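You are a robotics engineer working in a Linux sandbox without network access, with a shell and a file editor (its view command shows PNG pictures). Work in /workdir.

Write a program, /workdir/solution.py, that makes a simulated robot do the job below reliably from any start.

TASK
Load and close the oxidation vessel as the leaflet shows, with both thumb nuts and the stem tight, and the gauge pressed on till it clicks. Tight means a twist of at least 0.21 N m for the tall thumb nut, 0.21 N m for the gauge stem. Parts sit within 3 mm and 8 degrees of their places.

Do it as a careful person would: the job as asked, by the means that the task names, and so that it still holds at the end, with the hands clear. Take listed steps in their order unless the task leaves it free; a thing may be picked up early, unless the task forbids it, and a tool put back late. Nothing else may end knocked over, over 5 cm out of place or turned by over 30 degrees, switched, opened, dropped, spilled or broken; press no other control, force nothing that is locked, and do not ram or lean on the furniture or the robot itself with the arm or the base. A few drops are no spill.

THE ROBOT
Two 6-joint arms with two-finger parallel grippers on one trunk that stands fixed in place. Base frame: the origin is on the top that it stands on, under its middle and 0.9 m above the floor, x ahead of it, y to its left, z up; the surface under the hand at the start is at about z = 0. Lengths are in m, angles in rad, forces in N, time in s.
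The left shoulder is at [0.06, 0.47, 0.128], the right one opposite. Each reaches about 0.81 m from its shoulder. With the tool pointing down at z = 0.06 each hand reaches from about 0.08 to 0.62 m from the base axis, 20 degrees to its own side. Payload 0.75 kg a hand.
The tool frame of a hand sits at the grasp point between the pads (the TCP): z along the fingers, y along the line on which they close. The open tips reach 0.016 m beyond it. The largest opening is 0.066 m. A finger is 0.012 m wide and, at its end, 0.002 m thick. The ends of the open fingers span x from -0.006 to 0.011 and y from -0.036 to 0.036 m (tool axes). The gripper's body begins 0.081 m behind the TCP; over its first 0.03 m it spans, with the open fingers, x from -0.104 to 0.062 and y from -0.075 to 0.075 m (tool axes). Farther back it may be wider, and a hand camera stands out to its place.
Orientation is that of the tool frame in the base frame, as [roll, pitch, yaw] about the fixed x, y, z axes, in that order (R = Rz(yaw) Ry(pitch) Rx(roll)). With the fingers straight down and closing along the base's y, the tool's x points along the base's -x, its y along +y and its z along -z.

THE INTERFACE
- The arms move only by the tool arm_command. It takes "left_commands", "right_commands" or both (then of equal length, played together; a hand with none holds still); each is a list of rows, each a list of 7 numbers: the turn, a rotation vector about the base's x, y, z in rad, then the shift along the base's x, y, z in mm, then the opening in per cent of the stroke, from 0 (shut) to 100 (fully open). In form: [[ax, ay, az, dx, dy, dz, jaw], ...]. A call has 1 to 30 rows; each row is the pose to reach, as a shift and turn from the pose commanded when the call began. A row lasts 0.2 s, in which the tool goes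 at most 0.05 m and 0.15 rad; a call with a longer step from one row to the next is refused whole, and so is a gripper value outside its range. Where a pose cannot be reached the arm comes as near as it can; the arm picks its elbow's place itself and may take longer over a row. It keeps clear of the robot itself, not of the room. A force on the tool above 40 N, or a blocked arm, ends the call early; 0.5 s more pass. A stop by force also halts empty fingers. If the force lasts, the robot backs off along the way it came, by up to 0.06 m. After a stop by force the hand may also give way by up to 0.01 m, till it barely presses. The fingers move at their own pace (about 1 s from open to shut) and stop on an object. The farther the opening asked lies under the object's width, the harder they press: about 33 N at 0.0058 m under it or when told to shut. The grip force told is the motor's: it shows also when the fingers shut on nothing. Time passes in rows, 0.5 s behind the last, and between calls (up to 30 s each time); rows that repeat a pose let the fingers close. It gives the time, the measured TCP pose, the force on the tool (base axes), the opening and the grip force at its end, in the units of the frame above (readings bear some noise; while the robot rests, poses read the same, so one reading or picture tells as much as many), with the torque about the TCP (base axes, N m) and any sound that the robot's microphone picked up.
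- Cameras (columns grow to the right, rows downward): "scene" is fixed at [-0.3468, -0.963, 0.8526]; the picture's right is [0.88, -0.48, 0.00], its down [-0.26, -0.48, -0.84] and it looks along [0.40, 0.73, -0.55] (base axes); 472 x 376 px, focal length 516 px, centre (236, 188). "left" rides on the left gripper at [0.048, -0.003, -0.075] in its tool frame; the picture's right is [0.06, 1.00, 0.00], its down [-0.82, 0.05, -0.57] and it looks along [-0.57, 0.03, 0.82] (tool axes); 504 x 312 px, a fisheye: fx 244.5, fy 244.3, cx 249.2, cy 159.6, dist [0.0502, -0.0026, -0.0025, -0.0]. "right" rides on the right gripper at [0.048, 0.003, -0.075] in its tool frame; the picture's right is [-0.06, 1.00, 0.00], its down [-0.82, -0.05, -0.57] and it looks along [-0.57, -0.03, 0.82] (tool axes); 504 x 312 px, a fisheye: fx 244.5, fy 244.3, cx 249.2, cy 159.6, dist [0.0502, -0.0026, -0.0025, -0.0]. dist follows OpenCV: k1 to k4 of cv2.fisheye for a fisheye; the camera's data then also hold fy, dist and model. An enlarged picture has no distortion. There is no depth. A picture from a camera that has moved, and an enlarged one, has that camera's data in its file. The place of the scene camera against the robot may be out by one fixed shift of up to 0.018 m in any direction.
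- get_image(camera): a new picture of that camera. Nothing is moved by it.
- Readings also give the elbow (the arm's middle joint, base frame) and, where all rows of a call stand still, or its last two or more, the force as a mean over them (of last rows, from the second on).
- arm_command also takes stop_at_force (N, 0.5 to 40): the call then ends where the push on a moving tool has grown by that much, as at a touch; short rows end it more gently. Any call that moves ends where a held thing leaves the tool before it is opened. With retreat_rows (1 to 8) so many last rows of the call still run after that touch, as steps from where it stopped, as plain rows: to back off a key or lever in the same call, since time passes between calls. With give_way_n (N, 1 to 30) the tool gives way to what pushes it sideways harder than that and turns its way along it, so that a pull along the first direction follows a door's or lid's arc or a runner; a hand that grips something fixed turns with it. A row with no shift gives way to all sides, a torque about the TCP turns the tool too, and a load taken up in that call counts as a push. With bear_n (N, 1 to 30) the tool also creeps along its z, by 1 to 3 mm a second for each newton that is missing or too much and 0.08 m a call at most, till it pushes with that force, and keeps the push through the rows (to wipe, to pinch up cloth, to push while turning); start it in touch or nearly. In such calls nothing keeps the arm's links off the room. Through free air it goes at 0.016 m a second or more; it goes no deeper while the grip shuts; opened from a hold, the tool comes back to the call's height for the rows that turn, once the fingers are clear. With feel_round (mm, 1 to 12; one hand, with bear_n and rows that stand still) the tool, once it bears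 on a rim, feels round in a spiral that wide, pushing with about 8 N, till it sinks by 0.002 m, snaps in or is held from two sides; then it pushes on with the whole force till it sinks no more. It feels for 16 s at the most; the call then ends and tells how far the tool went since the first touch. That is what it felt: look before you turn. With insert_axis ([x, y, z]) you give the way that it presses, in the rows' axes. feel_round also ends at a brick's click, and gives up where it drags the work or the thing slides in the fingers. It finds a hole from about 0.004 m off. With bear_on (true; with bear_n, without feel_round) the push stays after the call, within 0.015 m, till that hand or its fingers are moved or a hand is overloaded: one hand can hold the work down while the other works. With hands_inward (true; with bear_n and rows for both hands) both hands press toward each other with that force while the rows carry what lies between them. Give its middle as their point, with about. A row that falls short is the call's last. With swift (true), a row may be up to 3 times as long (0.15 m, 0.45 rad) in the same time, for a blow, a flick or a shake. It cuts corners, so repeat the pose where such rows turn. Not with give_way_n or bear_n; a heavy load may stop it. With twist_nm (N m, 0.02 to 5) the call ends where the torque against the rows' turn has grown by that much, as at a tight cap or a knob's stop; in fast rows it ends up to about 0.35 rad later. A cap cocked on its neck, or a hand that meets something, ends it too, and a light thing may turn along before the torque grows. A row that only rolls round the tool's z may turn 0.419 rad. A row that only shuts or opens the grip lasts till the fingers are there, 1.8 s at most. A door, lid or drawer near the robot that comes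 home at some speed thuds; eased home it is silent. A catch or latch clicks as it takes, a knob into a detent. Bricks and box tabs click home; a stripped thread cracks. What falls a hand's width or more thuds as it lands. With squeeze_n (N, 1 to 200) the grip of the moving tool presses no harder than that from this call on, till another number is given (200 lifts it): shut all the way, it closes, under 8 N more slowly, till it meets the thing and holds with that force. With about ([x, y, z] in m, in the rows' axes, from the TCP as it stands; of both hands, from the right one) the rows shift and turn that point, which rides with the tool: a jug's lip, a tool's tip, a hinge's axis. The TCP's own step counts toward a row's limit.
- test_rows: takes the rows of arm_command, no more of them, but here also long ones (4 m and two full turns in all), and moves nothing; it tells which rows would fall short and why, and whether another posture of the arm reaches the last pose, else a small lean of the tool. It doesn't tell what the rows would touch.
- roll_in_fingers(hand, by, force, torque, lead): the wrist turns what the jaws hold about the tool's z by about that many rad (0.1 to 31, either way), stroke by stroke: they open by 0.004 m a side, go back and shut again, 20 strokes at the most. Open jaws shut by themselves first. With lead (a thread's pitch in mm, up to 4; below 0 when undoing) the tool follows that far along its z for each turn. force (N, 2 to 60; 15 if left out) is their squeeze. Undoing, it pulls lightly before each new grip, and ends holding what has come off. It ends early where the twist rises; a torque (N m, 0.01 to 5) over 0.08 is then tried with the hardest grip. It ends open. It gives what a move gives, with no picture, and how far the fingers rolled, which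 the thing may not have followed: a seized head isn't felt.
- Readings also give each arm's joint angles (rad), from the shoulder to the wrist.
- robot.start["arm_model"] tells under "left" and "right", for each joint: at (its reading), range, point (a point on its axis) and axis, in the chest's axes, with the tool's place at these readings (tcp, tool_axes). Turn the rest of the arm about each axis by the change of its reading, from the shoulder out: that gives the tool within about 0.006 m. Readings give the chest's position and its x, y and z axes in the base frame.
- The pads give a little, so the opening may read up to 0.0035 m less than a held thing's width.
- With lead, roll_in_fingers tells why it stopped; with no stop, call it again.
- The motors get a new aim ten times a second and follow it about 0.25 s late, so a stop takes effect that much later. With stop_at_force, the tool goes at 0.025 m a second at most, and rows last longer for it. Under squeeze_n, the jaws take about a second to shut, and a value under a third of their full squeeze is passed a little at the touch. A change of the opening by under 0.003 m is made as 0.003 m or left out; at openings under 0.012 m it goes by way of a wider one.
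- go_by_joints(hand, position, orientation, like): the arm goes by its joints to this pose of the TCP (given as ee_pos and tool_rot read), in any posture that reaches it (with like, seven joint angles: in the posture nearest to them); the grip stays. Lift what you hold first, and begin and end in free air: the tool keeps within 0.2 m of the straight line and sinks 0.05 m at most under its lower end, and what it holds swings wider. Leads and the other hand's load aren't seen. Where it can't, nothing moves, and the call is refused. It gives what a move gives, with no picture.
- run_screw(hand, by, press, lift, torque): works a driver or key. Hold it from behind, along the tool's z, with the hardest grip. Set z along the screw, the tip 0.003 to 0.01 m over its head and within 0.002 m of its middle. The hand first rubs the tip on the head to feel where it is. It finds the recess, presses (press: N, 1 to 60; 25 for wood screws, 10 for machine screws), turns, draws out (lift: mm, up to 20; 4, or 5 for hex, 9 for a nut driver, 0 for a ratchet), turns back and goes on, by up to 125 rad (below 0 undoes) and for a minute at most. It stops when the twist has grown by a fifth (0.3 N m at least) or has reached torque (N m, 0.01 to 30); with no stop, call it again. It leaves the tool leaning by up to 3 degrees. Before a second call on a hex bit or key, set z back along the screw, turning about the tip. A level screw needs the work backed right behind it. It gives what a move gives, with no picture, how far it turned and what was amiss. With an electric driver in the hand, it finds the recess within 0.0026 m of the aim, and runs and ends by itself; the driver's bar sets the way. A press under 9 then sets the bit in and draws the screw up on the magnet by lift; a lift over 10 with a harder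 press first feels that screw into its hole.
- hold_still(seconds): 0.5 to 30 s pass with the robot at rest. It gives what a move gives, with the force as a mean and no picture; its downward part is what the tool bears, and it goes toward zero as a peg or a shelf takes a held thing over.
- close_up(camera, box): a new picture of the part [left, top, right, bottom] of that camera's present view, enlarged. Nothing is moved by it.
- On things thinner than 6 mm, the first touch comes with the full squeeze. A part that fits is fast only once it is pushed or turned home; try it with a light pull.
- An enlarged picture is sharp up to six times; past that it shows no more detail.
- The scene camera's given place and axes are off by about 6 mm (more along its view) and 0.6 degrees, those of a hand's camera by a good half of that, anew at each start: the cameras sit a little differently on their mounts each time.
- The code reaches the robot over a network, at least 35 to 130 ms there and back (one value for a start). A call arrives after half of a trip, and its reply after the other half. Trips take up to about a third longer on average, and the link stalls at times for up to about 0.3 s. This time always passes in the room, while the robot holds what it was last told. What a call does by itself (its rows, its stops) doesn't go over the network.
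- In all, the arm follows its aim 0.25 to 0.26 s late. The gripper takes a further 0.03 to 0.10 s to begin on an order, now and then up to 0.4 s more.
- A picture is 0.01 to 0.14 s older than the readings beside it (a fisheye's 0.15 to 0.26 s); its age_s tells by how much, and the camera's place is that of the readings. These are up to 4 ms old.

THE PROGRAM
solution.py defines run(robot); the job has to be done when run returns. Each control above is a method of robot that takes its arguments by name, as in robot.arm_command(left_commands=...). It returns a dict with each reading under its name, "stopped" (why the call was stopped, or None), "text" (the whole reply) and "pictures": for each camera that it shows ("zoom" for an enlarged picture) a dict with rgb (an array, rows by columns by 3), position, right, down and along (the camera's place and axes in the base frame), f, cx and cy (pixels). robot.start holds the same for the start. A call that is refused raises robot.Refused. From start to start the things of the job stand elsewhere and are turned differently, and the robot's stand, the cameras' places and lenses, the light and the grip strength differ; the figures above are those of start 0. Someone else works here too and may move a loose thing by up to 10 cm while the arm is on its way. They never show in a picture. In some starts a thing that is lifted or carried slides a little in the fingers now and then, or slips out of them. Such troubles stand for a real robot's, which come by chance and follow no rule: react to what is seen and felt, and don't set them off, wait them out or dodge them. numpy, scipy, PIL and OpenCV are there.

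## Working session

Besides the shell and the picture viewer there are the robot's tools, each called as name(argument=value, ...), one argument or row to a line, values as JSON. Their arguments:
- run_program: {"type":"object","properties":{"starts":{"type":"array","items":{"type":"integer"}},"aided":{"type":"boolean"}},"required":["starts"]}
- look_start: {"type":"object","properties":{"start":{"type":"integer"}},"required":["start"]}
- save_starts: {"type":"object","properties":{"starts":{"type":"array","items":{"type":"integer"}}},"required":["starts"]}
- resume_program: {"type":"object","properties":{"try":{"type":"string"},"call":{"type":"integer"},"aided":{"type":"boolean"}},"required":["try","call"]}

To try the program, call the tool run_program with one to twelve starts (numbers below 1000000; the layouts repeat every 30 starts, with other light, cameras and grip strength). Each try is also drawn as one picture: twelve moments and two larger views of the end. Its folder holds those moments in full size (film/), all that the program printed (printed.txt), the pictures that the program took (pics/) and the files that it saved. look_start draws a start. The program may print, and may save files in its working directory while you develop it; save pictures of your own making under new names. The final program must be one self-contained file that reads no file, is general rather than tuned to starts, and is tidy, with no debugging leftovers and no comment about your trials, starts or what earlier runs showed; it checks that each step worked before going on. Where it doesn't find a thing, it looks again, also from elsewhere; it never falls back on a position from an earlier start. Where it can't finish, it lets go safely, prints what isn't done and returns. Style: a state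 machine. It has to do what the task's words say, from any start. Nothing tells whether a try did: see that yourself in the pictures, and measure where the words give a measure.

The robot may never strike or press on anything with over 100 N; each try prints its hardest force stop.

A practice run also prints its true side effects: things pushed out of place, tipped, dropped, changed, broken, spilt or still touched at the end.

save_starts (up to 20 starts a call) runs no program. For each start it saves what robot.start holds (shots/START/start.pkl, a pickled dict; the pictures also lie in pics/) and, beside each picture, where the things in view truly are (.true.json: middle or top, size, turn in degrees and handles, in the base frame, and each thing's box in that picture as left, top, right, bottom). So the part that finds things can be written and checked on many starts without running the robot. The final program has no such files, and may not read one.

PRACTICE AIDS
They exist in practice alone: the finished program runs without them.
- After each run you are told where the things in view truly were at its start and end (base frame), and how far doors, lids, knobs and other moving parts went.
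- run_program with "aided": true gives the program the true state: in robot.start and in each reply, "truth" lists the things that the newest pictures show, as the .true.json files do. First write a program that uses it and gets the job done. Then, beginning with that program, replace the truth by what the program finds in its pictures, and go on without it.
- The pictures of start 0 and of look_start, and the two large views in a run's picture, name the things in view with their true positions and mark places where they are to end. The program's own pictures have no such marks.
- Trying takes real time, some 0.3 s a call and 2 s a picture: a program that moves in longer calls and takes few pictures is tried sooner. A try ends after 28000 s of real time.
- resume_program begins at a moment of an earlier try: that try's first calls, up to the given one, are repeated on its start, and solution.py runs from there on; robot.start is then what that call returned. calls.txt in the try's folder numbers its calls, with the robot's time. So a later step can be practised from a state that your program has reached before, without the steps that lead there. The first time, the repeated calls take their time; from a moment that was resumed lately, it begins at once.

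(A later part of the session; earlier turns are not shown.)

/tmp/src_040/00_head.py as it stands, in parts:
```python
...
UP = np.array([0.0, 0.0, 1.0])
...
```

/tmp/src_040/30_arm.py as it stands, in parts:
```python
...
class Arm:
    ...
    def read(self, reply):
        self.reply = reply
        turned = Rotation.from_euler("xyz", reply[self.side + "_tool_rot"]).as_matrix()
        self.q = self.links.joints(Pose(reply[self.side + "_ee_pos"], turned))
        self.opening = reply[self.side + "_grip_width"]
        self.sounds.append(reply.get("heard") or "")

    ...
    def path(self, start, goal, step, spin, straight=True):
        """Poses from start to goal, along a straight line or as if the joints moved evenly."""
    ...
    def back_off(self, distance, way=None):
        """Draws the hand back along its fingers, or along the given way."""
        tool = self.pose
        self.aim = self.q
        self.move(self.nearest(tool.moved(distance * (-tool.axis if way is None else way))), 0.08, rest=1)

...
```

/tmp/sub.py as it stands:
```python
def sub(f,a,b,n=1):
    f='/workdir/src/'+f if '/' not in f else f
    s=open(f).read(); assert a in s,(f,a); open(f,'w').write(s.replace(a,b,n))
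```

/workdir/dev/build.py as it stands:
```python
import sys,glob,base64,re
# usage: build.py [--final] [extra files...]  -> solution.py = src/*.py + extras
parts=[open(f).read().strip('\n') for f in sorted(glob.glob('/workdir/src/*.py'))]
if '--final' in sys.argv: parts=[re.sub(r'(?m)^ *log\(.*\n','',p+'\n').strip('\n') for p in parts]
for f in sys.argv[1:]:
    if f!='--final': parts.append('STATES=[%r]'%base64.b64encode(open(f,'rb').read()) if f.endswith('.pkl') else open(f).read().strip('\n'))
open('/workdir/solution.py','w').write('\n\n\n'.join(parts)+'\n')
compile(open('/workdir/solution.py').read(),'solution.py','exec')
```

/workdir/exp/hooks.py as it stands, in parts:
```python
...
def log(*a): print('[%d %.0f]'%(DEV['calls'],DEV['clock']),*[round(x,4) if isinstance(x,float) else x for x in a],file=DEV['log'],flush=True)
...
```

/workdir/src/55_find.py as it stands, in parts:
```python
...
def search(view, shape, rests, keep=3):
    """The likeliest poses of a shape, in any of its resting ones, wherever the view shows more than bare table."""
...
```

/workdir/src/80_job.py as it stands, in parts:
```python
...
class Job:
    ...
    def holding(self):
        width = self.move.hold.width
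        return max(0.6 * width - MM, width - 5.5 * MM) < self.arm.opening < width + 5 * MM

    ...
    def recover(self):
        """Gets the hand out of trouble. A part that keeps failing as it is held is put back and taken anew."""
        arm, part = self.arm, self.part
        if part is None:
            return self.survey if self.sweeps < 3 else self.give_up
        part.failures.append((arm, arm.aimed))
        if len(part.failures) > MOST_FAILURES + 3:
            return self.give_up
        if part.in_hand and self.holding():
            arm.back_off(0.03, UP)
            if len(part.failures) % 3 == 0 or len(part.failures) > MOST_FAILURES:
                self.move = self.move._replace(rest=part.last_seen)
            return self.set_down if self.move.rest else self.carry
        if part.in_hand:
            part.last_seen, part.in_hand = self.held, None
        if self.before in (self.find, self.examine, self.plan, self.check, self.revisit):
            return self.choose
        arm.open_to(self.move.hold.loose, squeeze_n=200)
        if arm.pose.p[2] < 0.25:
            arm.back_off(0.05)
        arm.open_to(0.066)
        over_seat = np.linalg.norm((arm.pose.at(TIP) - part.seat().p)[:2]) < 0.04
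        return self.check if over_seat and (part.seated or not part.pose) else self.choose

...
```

```bash
cd /workdir; W=170 dev/lg 040_start100 108 135 "approach|_mix|big miss" | head -40; echo ==; W=170 dev/lg 040_start101 78 100 "approach|_mix|big miss" | head -36; echo ==;  W=170 dev/lg 040_start90 84 104 "approach|_mix|big miss" | head -50
```

```text
[109 266] f052_LINER q 0.52 n 420 p [340.6 -29.3 20.5] d [-0.4 0.4 0.5] lean 0.6
[109 266] f053_LINER q 0.51 n 420 p [340.5 -29.2 20.5] d [-0.4 0.5 0.6] lean 0.5
[109 266] f054_VESSEL q 0.61 n 693 p [342.1 -29.4 -0.2] d [0.1 -0.4 -0.1] lean 0.2
[109 266] lowered [-1.46 0.13 0.64] wanted 0.0 0.572 [0.8, -1.4, 1.1]
[109 266] TRUTH insert liner [([0.339, -0.03, 0.064], 1, 0.021, -159.0)]
[109 266] STATE release liner left
[112 270] STATE check liner left
[113 270] f055_VESSEL q 0.59 n 934 p [341.9 -29.4 -0.3] d [-0.2 -0. -0.1] lean 0.2
[113 270] f056_LINER q 0.52 n 624 p [340.5 -28.9 19.3] d [-1.1 0.3 -0.4] lean 0.5
[113 270] f057_LINER q 0.53 n 623 p [340.5 -28.7 19.4] d [-1.1 0.5 -0.3] lean 0.6
[113 270] inspect liner 0.5233 True [0.57 1.33 -0.41] 0.4331
[113 270] TRUTH check liner [([0.339, -0.03, 0.062], 0, 0.02, -159.0)]
[113 270] STATE plan coil left
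[113 270] PLAN 0.77 left (37.6, 71, 4) tilt -15 [-0.82 0.84 1.11 -0.2 1.18 1.07] None
[113 270] STATE reach coil left
[116 276] f058_COIL q 0.82 n 293 p [390.1 65.2 -1.4] d [0.7 -1.4 1.2] lean 0.3
[118 280] f059_COIL q 0.76 n 419 p [390.2 65.1 -1.1] d [0.2 -0.1 0.2] lean 0.2
[118 280] grasp miss [-0.95 0.36 18. ] 0.0181
[120 281] f060_COIL q 0.74 n 432 p [390. 65.1 -1. ] d [-0.3 -0. 0.1] lean 0.3
[120 281] grasp depth [0.02 1.02 0.67]
[120 281] TRUTH reach coil [([0.388, 0.066, 0.037], 0, 0.0, 55.0)]
[120 281] STATE lift coil left
[121 284] closed 0.0378 7.0
[122 286] STOP arm_command stopped in row 4 (left hand): the held thing left the tool; the commanded pose is now the measured one
[122 286] NOTE arm_command stopped in row 4 (left hand) the held thing left the tool; the commanded pose is now the measured one
[122 286] TROUBLE lift the coil is not in the hand [([0.385, 0.067, 0.037], 0, 0.0, 57.0)]
[122 286] STATE recover coil left
[125 290] STATE find coil left
[127 293] candidates [(0.73)]
[127 293] located coil 0.73 [0.39 0.07 0.04] 0.0
[127 293] TRUTH find coil [([0.385, 0.067, 0.037], 0, 0.0, 57.0)]
[127 293] STATE examine coil left
[129 296] f061_COIL q 0.82 n 284 p [386.7 66.5 -2.4] d [0.4 -0.4 -1. ] lean 0.4
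[129 296] TRUTH examine coil [([0.385, 0.067, 0.037], 0, 0.0, 57.0)]
[129 296] STATE plan coil left
[129 296] PLAN 0.77 left (37.6, 71, 4) tilt -15 [-0.99 0.85 1.13 0.28 1.16 -1.08] None
[129 296] STATE reach coil left
[133 306] f062_COIL q 0.83 n 293 p [386.5 67.2 -1. ] d [-0.1 0.8 1.4] lean 0.5
[135 309] f063_COIL q 0.76 n 422 p [386.3 67.2 -0.8] d [-0.2 -0.1 0.2] lean 0.5
[135 309] grasp miss [0.24 -0.17 18.68] 0.018
==
[79 183] STATE check liner left
[80 183] f040_VESSEL q 0.62 n 941 p [335.4 -29.9 -1.9] d [0.2 -0.4 0.5] lean 0.3
[80 183] f041_LINER q 0.53 n 662 p [335.2 -30.1 17.5] d [-0.1 -0.4 -0.6] lean 0.2
[80 183] f042_LINER q 0.54 n 662 p [335.1 -30.1 17.5] d [-0.1 -0.4 -0.6] lean 0.3
[80 183] inspect liner 0.5345 True [-0.26 0.21 -0.62] 0.2537
[80 183] TRUTH check liner [([0.34, -0.031, 0.062], 0, 0.02, 87.0)]
[80 183] STATE plan coil left
[80 183] PLAN 0.71 left (37.6, 71, 4) tilt -30 [-0.78 0.73 0.98 -0.25 0.82 0.34] None
[80 183] STATE reach coil left
[83 189] f043_COIL q 0.74 n 273 p [463.8 1.2 -4.6] d [-2.3 -0.5 -2.4] lean 0.4
[85 192] f044_COIL q 0.63 n 401 p [463.7 1.4 -4.9] d [-0.1 0.2 -0.3] lean 0.4
[85 192] f045_COIL q 0.63 n 402 p [463.7 1.4 -4.9] d [-0.1 0.2 -0.3] lean 0.4
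[85 192] grasp miss [1.33 -0.83 22.73] 0.0224
[87 194] f046_COIL q 0.59 n 417 p [463.1 1.9 -3.9] d [-0.4 0.2 1. ] lean 0.6
[87 194] f047_COIL q 0.59 n 417 p [463.1 1.9 -3.9] d [-0.4 0.2 1. ] lean 0.6
[87 194] grasp depth [-1.08 -0.38 -0.77]
[87 194] TRUTH reach coil [([0.468, 0.003, 0.037], 0, 0.0, 125.0)]
[87 194] STATE lift coil left
[88 197] closed 0.0378 5.7
[89 199] STOP arm_command stopped in row 4 (left hand): the held thing left the tool; the commanded pose is now the measured one
[89 199] NOTE arm_command stopped in row 4 (left hand) the held thing left the tool; the commanded pose is now the measured one
[89 199] TROUBLE lift the coil is not in the hand [([0.456, 0.077, 0.019], 90, -0.004, -41.0)]
[89 199] STATE recover coil left
[92 203] STATE find coil left
[94 207] candidates [(0.46), (0.24)]
[96 209] candidates [(0.51), (0.3), (0.19), 0.0]
[98 212] candidates [(0.58), (0.51), (0.29), (0.19), (0.12), 0.0]
[98 212] located coil 0.58 [0.45 0.07 0.01] 89.0
[98 212] TRUTH find coil [([0.456, 0.077, 0.019], 90, -0.004, -41.0)]
[98 212] STATE examine coil left
[100 215] f048_COIL q 0.46 n 200 p [430.7 48.4 11.7] d [0.6 2.2 4.7] lean 90.9
[100 215] f049_COIL q 0.45 n 200 p [430.6 48.3 12. ] d [0.6 2.2 4.9] lean 91.0
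[100 215] TRUTH examine coil [([0.456, 0.077, 0.019], 90, -0.004, -41.0)]
[100 215] STATE plan coil left
[100 215] PLAN 0.62 left (37.6, 71, 4) tilt -60 [-0.47 0.65 1.09 -0.78 1.08 -0.91] (array([140. , -30.9, 0. ]), (0.0))
[100 215] STATE reach coil left
==
[84 197] PLAN 0.77 left (37.6, 71, 4) tilt 0 [-0.96 1.08 1.47 -0.05 1.17 2.23] None
[84 197] STATE reach coil left
[88 206] f043_COIL q 0.77 n 341 p [299.3 114.8 -2.2] d [0.6 -1.2 -1. ] lean 0.3
[90 209] f044_COIL q 0.67 n 512 p [299.6 114.9 -1.5] d [0.2 0.1 0.6] lean 0.1
[90 209] grasp miss [-0.04 0.87 11.92] 0.0135
[92 211] f045_COIL q 0.66 n 533 p [299.7 114.6 -1.8] d [-0. -0.4 -0.2] lean 0.1
[92 211] grasp depth [0.12 0.3 0.99]
[92 211] TRUTH reach coil [([0.3, 0.113, 0.037], 0, 0.0, -103.0)]
[92 211] STATE lift coil left
[93 213] closed 0.0372 5.9
[95 215] f046_COIL q 0.08 n 483 p [300.2 118.6 40.8] d [0.6 1.3 0.7] lean 1.2
[95 215] f047_COIL q 0.17 n 515 p [283.5 115. 32.3] d [0.6 -4.1 -9.7] lean 14.3
[95 215] TROUBLE lift the coil is not seen in the hand [([0.306, 0.176, 0.022], 88, -0.001, -175.0)]
[95 215] STATE recover coil left
[96 216] STOP arm_command stopped in row 1 (left hand): the held thing left the tool; the commanded pose is now the measured one
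[96 216] NOTE arm_command stopped in row 1 (left hand) the held thing left the tool; the commanded pose is now the measured one
[96 216] STATE carry coil left
[97 221] STATE align coil left
[97 221] TROUBLE align the coil is not in the hand [([0.305, 0.17, 0.019], 90, -0.003, 174.0)]
[97 221] STATE recover coil left
[100 225] STATE check coil left
[101 225] f049_COIL q 0.03 n 498 p [240.6 -28.3 22.1] d [1.3 -0.5 -0.1] lean 0.4
[101 225] f050_COIL q 0.08 n 501 p [240.8 -24.1 25.1] d [2. 4. 2.8] lean 1.3
[101 225] inspect coil 0.081 False [3.54 -1.33 2.84] 1.3084
[101 225] TRUTH check coil [([0.305, 0.17, 0.019], 90, -0.003, 174.0)]
[101 225] STATE revisit coil left
[102 228] STATE check coil left
[103 228] f052_COIL q 0.03 n 670 p [240.6 -28.3 24. ] d [1.8 -1.7 1. ] lean 2.2
[103 228] f053_COIL q 0.03 n 639 p [236.9 -24.9 21.8] d [0.9 -0.7 -1.6] lean 8.2
[103 228] inspect coil 0.0295 False [-0.88 -0.93 1.03] 1.8065
[103 228] TROUBLE check the coil is not on its seat [([0.305, 0.17, 0.019], 90, -0.003, 174.0)]
[103 228] STATE recover coil left
[103 228] STATE find coil left
```

```bash
cd /workdir; cat > /tmp/t.py <<'EOF'
import re,glob,os,collections
N=collections.Counter();B=collections.defaultdict(list)
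for R in sorted(glob.glob('/workdir/runs/0[34]?_start*')):
    if not os.path.exists(R+'/log.txt'): continue
    L=open(R+'/log.txt').read()
    for m in re.finditer(r'\[(\d+) \d+\] STATE lift (\w+) (\w+)\n',L):
        post=L[m.end():]; e=re.search(r'STATE (plan|find|release)',post); post=post[:e.start()] if e else post
        N[m[2]]+=1
        t=re.search(r'TROUBLE (\w+) .*?(not in the hand|left the tool|not seen in the hand)',post)
        if t: B[m[2]].append(os.path.basename(R)[1:].replace('_start','/')+':'+t[1])
        if m[2]=='coil':
            pre=L[:m.start()]; pre=pre[pre.rfind('PLAN'):]; g=re.findall(r'grasp depth (\[.*?\])',pre); c=re.search(r'closed (.*)',post); h=re.search(r'held (\S+ \[.*?\])',post)
            print(os.path.basename(R)[1:].replace('_start','/'),re.search('tilt \S+',pre)[0],re.sub(' +',' ',g[-1]),c and c[1],'|',h and re.sub(' +',' ',h[1]),t[1] if t else '')
for k in N: print(k,N[k],B[k])
EOF
python3 /tmp/t.py 2>/dev/null
```

```text
(no output)
```

```bash
cd /workdir; sed -i 's/,re.sub(. +.,. .,g\[-1\]),/,g and re.sub(" +"," ",g[-1]),/' /tmp/t.py; python3 /tmp/t.py 2>&1 | tail -80
```

```text
/tmp/t.py:13: SyntaxWarning: invalid escape sequence '\S'
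  print(os.path.basename(R)[1:].replace('_start','/'),re.search('tilt \S+',pre)[0],g and re.sub(" +"," ",g[-1]),c and c[1],'|',h and re.sub(' +',' ',h[1]),t[1] if t else '')
31/31 tilt 0 [] 0.0378 5.8 | 0.0378 [ 3.69 -0.35 10.71] 
31/32 tilt 0 [] 0.038 6.8 | 0.038 [ 2.48 0.48 10.06] 
31/34 tilt 0 [] 0.0376 6.9 | 0.0376 [ 4.5 -0.05 7.74] 
31/35 tilt -15 [] 0.0377 7.0 | 0.0377 [2.16 0.07 8.31] 
31/39 tilt 0 [] 0.0372 5.5 | 0.0372 [2.74 0.43 9.73] 
31/40 tilt -15 [] 0.0374 6.7 | 0.0374 [4.52 0.59 9.15] 
31/44 tilt -15 [] 0.0377 6.8 | 0.0377 [ 4.78 0.08 10.47] 
31/47 tilt 0 [] 0.0374 5.6 | 0.0374 [ 2.53 -0.1 9.83] 
31/49 tilt 0 [] 0.0374 4.8 | 0.0374 [ 4.07 0.1 10.38] 
31/52 tilt 0 [] 0.0374 6.6 | 0.0374 [ 3.59 0.25 10.83] 
31/55 tilt 0 [] 0.0377 8.5 | 0.0377 [ 2.3 -0.73 10.25] 
31/57 tilt 0 [] 0.0374 6.7 | 0.0374 [2.22 0.38 9.58] 
33/38 tilt -15 [-0.86 0.61 0.95] 0.0374 6.4 | 0.0374 [ 2.23 -0.18 9.25] 
33/42 tilt 0 [-0.76 -0.01 -1. ] 0.0376 6.4 | 0.0376 [2.25 0.09 7.43] 
33/43 tilt 0 [ 0.32 -0.19 0.35] 0.0378 6.6 | 0.0378 [ 4.97 -0.01 7.96] 
33/46 tilt -15 [ 0.61 -0.04 -0.01] 0.0379 6.1 | 0.0379 [4.84 0.25 9.34] 
33/46 tilt -45 [-0.86 -0.52 -0.21] 0.0373 6.8 | 0.0373 [ 7.78 0.6 10.98] 
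33/50 tilt -15 [ 0.02 -0.02 0.93] 0.0378 7.5 | 0.0378 [2.5 0.46 9.91] 
33/51 tilt 0 [1.04 0.01 0.54] 0.0378 6.8 | 0.0378 [ 4.16 -0.04 11.79] 
33/51 tilt 0 [-0.72 0.98 1.21] 0.0375 6.7 | 0.0375 [ 2.75 -0.06 10.04] 
33/53 tilt 0 [ 0.69 -0.12 0.69] 0.0374 7.2 | 0.0374 [ 3.68 0.47 10.45] 
33/53 tilt -45 [ 1.37 -0.17 -0.93] 0.0374 8.3 | 0.0373 [8.97 1.04 8.72] 
33/56 tilt 0 [-0.06 -0.7 0.78] 0.0376 6.9 | 0.0376 [3.52 0.1 9.1 ] 
39/58 tilt -15 [ 0.14 -0.49 -0.77] 0.0375 7.5 | 0.0375 [ 2.86 -0.18 9.58] 
39/59 tilt 0 [ 1.07 0.8 -0.12] 0.0373 6.3 | 0.0373 [ 6.42 -0.29 9. ] align
39/59 tilt 90 [-1.46 -0.23 -0.79] 0.0373 7.2 | 0.0373 [ 1.36 -0.11 10.12] 
39/59 tilt -45 [-1.09 1.34 -1.04] 0.0373 6.6 | 0.0374 [ 3.04 -0.24 10.78] 
39/60 tilt 0 [-0.14 -0.23 1.31] 0.0376 6.7 | 0.0376 [ 3.51 -0.06 11.92] 
39/63 tilt -15 [ 0.61 -0.56 1.21] 0.0378 6.4 | 0.0378 [5.11 0.31 9.5 ] 
39/66 tilt -15 [0.92 0.05 0.46] 0.0377 6.9 | 0.0377 [ 5.45 0.12 10.5 ] 
39/67 tilt 0 [ 0.87 -0.43 0.99] 0.038 4.6 | 0.038 [ 4.4 -0.27 11.04] carry
39/67 tilt 0 [0.42 0.03 1.24] 0.038 6.7 | 0.038 [ 2.98 -0.29 11.1 ] 
39/68 tilt -15 [ 0.97 -0.64 0.06] 0.0374 6.7 | 0.0374 [ 5.01 -0.2 10.54] 
39/71 tilt -30 [-1. 0.07 0.83] 0.0376 6.2 | 0.0376 [ 4.66 0.17 10.7 ] 
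39/75 tilt 0 [-0.16 -0.68 0.82] 0.0378 8.2 | 0.0378 [ 3.06 -0.09 10.6 ] 
39/80 tilt -15 [0.5 0.41 1.45] 0.0376 6.7 | 0.0376 [ 1.87 0.36 10.73] 
39/84 tilt -15 [-0.56 -2.97 1.01] 0.038 4.9 | 0.038 [ 3.33 0.02 11.32] 
39/86 tilt 0 [ 1.13 -0.48 -0.18] 0.0374 6.1 | 0.0374 [ 5.92 0.14 10.14] 
40/100 tilt -15 [0.02 1.02 0.67] 0.0378 7.0 | None lift
40/100 tilt -15 [ 1.82 -0.43 -0.12] 0.0374 6.7 | 0.0374 [4.9 0.51 9.03] 
40/101 tilt -30 [-1.08 -0.38 -0.77] 0.0378 5.7 | None lift
40/101 tilt -60 [ 0.8 -2.28 0.69] 0.0374 7.8 | 0.0374 [ 6.12 -0.12 8.42] 
40/101 tilt 0 [ 0.24 -0.1 1.07] 0.0374 7.1 | 0.0374 [ 4.92 0.55 10.9 ] 
40/90 tilt 0 [0.12 0.3 0.99] 0.0372 5.9 | None lift
40/90 tilt -45 [ 0.33 -0.9 -1.75] 0.0372 6.4 | 0.0372 [ 2.8 0.51 10.1 ] 
40/91 tilt 0 [ 1.04 -0.84 -0.25] 0.0378 7.1 | 0.0378 [ 5.64 -0.24 9.52] 
40/92 tilt 0 [-0.1 -0.51 0.61] 0.0377 8.6 | 0.0377 [ 3.89 -0.16 9.14] 
40/93 tilt -15 [-0.11 -0.42 -1.02] 0.0379 4.2 | 0.0379 [3.51 0.14 9.6 ] 
40/94 tilt 0 [0.13 0.43 0.18] 0.0379 5.0 | 0.0379 [4.2 0.05 9.19] 
40/95 tilt -15 [-0.54 0.51 1.19] 0.0379 6.8 | 0.0379 [ 3.26 0.26 10.96] 
40/96 tilt -15 [1.55 0.48 0.99] 0.0378 8.0 | 0.0378 [ 5.29 -0.42 10.43] 
40/97 tilt 0 [-0.81 -1.01 -1.33] 0.0378 8.1 | 0.0378 [ 2.84 -0.52 8.28] 
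40/98 tilt -15 [ 0.63 -0.31 0.94] 0.0374 6.5 | 0.0374 [3.77 0.07 9.48] 
40/99 tilt 0 [ 0.19 -1.05 0.01] 0.038 5.3 | 0.038 [4.01 0.09 8.39] 
gasket 53 []
stem 125 ['33/41:lift', '40/96:set_down', '40/99:carry']
gauge 47 ['30/48:carry', '31/47:lift']
liner 57 []
coil 54 ['39/59:align', '39/67:carry', '40/100:lift', '40/101:lift', '40/90:lift']
cover 55 []
spring 45 ['31/39:lift']
ring 53 ['31/57:carry', '40/90:carry']
head 62 ['31/57:carry', '33/36:align', '40/91:carry']
washer 89 ['33/54:lift']
nut 229 ['31/34:lift', '33/43:lift', '33/51:lift', '33/54:set_down', '39/60:set_down', '39/68:set_down', '39/68:lift', '39/68:lift', '39/68:lift', '40/98:carry']
```

```bash
cd /workdir; cat > /tmp/e.py <<'EOF'
exec(open('/tmp/sub.py').read())
sub('80_job.py','''            arm.back_off(0.03, UP)
            if len(part.failures) % 3''','''            arm.back_off(0.03, UP)
        if part.in_hand and self.holding():
            if len(part.failures) % 3''')
EOF
python3 /tmp/e.py; W=170 dev/lg 040_start90 775 800 "big miss" | head -60; grep -c "" runs/040_start*/calls.txt; tail -qn1 runs/040_start*/log.txt
```

```text
[775 1502] STATE check stem right
[776 1502] f382_mix q 0.59 n 1200 p [238.8 -28. -0.2] d [-0.5 -0.9 -0.6] lean 0.4
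[776 1502] f383_STEM q 0.55 n 568 p [239.1 -28.6 135.9] d [-0.6 0.3 2.1] lean 0.2
[776 1502] f384_STEM q 0.55 n 568 p [239.1 -28.6 136. ] d [-0.6 0.3 2.1] lean 0.2
[776 1502] inspect stem 0.5452 True [0.08 0.4 2.09] 0.6111
[776 1502] TRUTH check stem [([0.24, -0.031, 0.165], 0, 0.134, -170.0)]
[776 1502] STATE plan stem right
[776 1502] PLAN 0.99 right (27.6, 10, 4) tilt 0 [1.2 0.96 1.03 -0.03 1.5 -2.2 ] None
[776 1502] STATE reach stem right
[780 1514] f385_mix q 0.55 n 1100 p [239.1 -27.9 -0. ] d [1.3 -0.8 -0. ] lean 0.5
[781 1519] approach [-0.33 0.86 -0.18]
[782 1519] f386_mix q 0.55 n 1152 p [238.3 -26.9 0. ] d [-0.5 0.4 0. ] lean 1.0
[782 1519] grasp miss [-0.44 -0.66 61.54] 0.0615
[784 1522] f387_mix q 0.55 n 965 p [238.8 -27.8 -0.8] d [0.4 -0.5 -0.8] lean 0.8
[784 1522] grasp depth [-2.35 -1.07 5.71]
[786 1524] f388_mix q 0.54 n 899 p [239.5 -27. 0.1] d [0.3 0.4 0.9] lean 0.6
[786 1524] grasp depth [-2.38 -1.8 -4.35]
[788 1526] f389_mix q 0.55 n 909 p [239.1 -26.8 0.7] d [-0.3 0.2 0.6] lean 0.7
[788 1526] grasp depth [-1.67 -4.73 -3.15]
[788 1526] TROUBLE reach the fingers do not get round the stem [([0.24, -0.031, 0.165], 0, 0.134, -170.0)]
[788 1526] STATE recover stem right
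[791 1530] STATE check stem right
[792 1530] f390_mix q 0.55 n 1191 p [238.3 -26.7 0.1] d [-0.5 -0.1 -0.6] lean 1.0
[792 1530] f391_STEM q 0.60 n 535 p [240.2 -28.1 135.6] d [0.1 0.4 1.5] lean 0.8
[792 1530] f392_STEM q 0.60 n 532 p [240.1 -28.1 135.6] d [0. 0.4 1.5] lean 0.9
[792 1530] inspect stem 0.5958 True [0.04 -0.05 1.53] 0.687
[792 1530] TRUTH check stem [([0.24, -0.031, 0.165], 0, 0.134, -170.0)]
[792 1530] STATE plan stem right
[792 1530] PLAN 0.91 right (27.6, 10, 4) tilt 0 [1.2 0.95 1.02 -0.03 1.5 -1.67] None
[792 1530] STATE reach stem right
[795 1537] f393_mix q 0.56 n 1079 p [239.5 -27.4 0.1] d [1.5 -0.8 0.1] lean 0.5
[796 1541] approach [1.77 0.59 -0.05]
[797 1544] approach [-1.28 -1.23 0.3 ]
[798 1547] approach [-0.16 0.18 -0.28]
[799 1547] f394_mix q 0.55 n 1151 p [239. -26.5 -0.1] d [-0.2 0.5 -0.2] lean 1.0
[799 1547] grasp miss [-0.21 -0.16 61.86] 0.0615
runs/040_start100/calls.txt:796
runs/040_start101/calls.txt:813
runs/040_start90/calls.txt:902
runs/040_start91/calls.txt:733
runs/040_start92/calls.txt:1019
runs/040_start93/calls.txt:717
runs/040_start94/calls.txt:722
runs/040_start95/calls.txt:747
runs/040_start96/calls.txt:769
runs/040_start97/calls.txt:828
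runs/040_start98/calls.txt:793
runs/040_start99/calls.txt:747
[796 1584] STATE report gauge right
[813 1559] STATE report gauge right
[902 1722] STATE report gauge right
[733 1402] STATE report gauge right
[1019 2004] STATE report gauge left
[717 1366] STATE report gauge right
[722 1363] STATE report gauge left
[747 1386] STATE report gauge right
[769 1400] STATE report gauge right
[828 1627] STATE report gauge left
[793 1453] STATE report gauge right
[747 1397] STATE report gauge left
```

```bash
cd /workdir
export OMP_NUM_THREADS=1 OPENBLAS_NUM_THREADS=1; (timeout 500 python3 dev/mock.py 0 10 > /tmp/m0.txt 2>&1 & timeout 500 python3 dev/mock.py 5 10 > /tmp/m1.txt 2>&1; wait); cat /tmp/m0.txt /tmp/m1.txt | cut -c1-200 | tail -20; python3 dev/build.py exp/hooks.py; cp -r src /tmp/src_041
```

```text
== 0 The vessel is loaded and closed.
   sim 949 s, 424 moves, 165 pics, cpu 35
== 10 [way set_down nut 0.005 ] The vessel is loaded and closed.
   sim 928 s, 413 moves, 164 pics, cpu 43
== 20 The vessel is loaded and closed.
   sim 850 s, 385 moves, 150 pics, cpu 19
== 5 The vessel is loaded and closed.
   sim 883 s, 399 moves, 155 pics, cpu 27
== 15 The vessel is loaded and closed.
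   sim 922 s, 422 moves, 165 pics, cpu 44
== 25 [way set_down stem 0.0 ] The vessel is loaded and closed.
   sim 913 s, 406 moves, 155 pics, cpu 27
```

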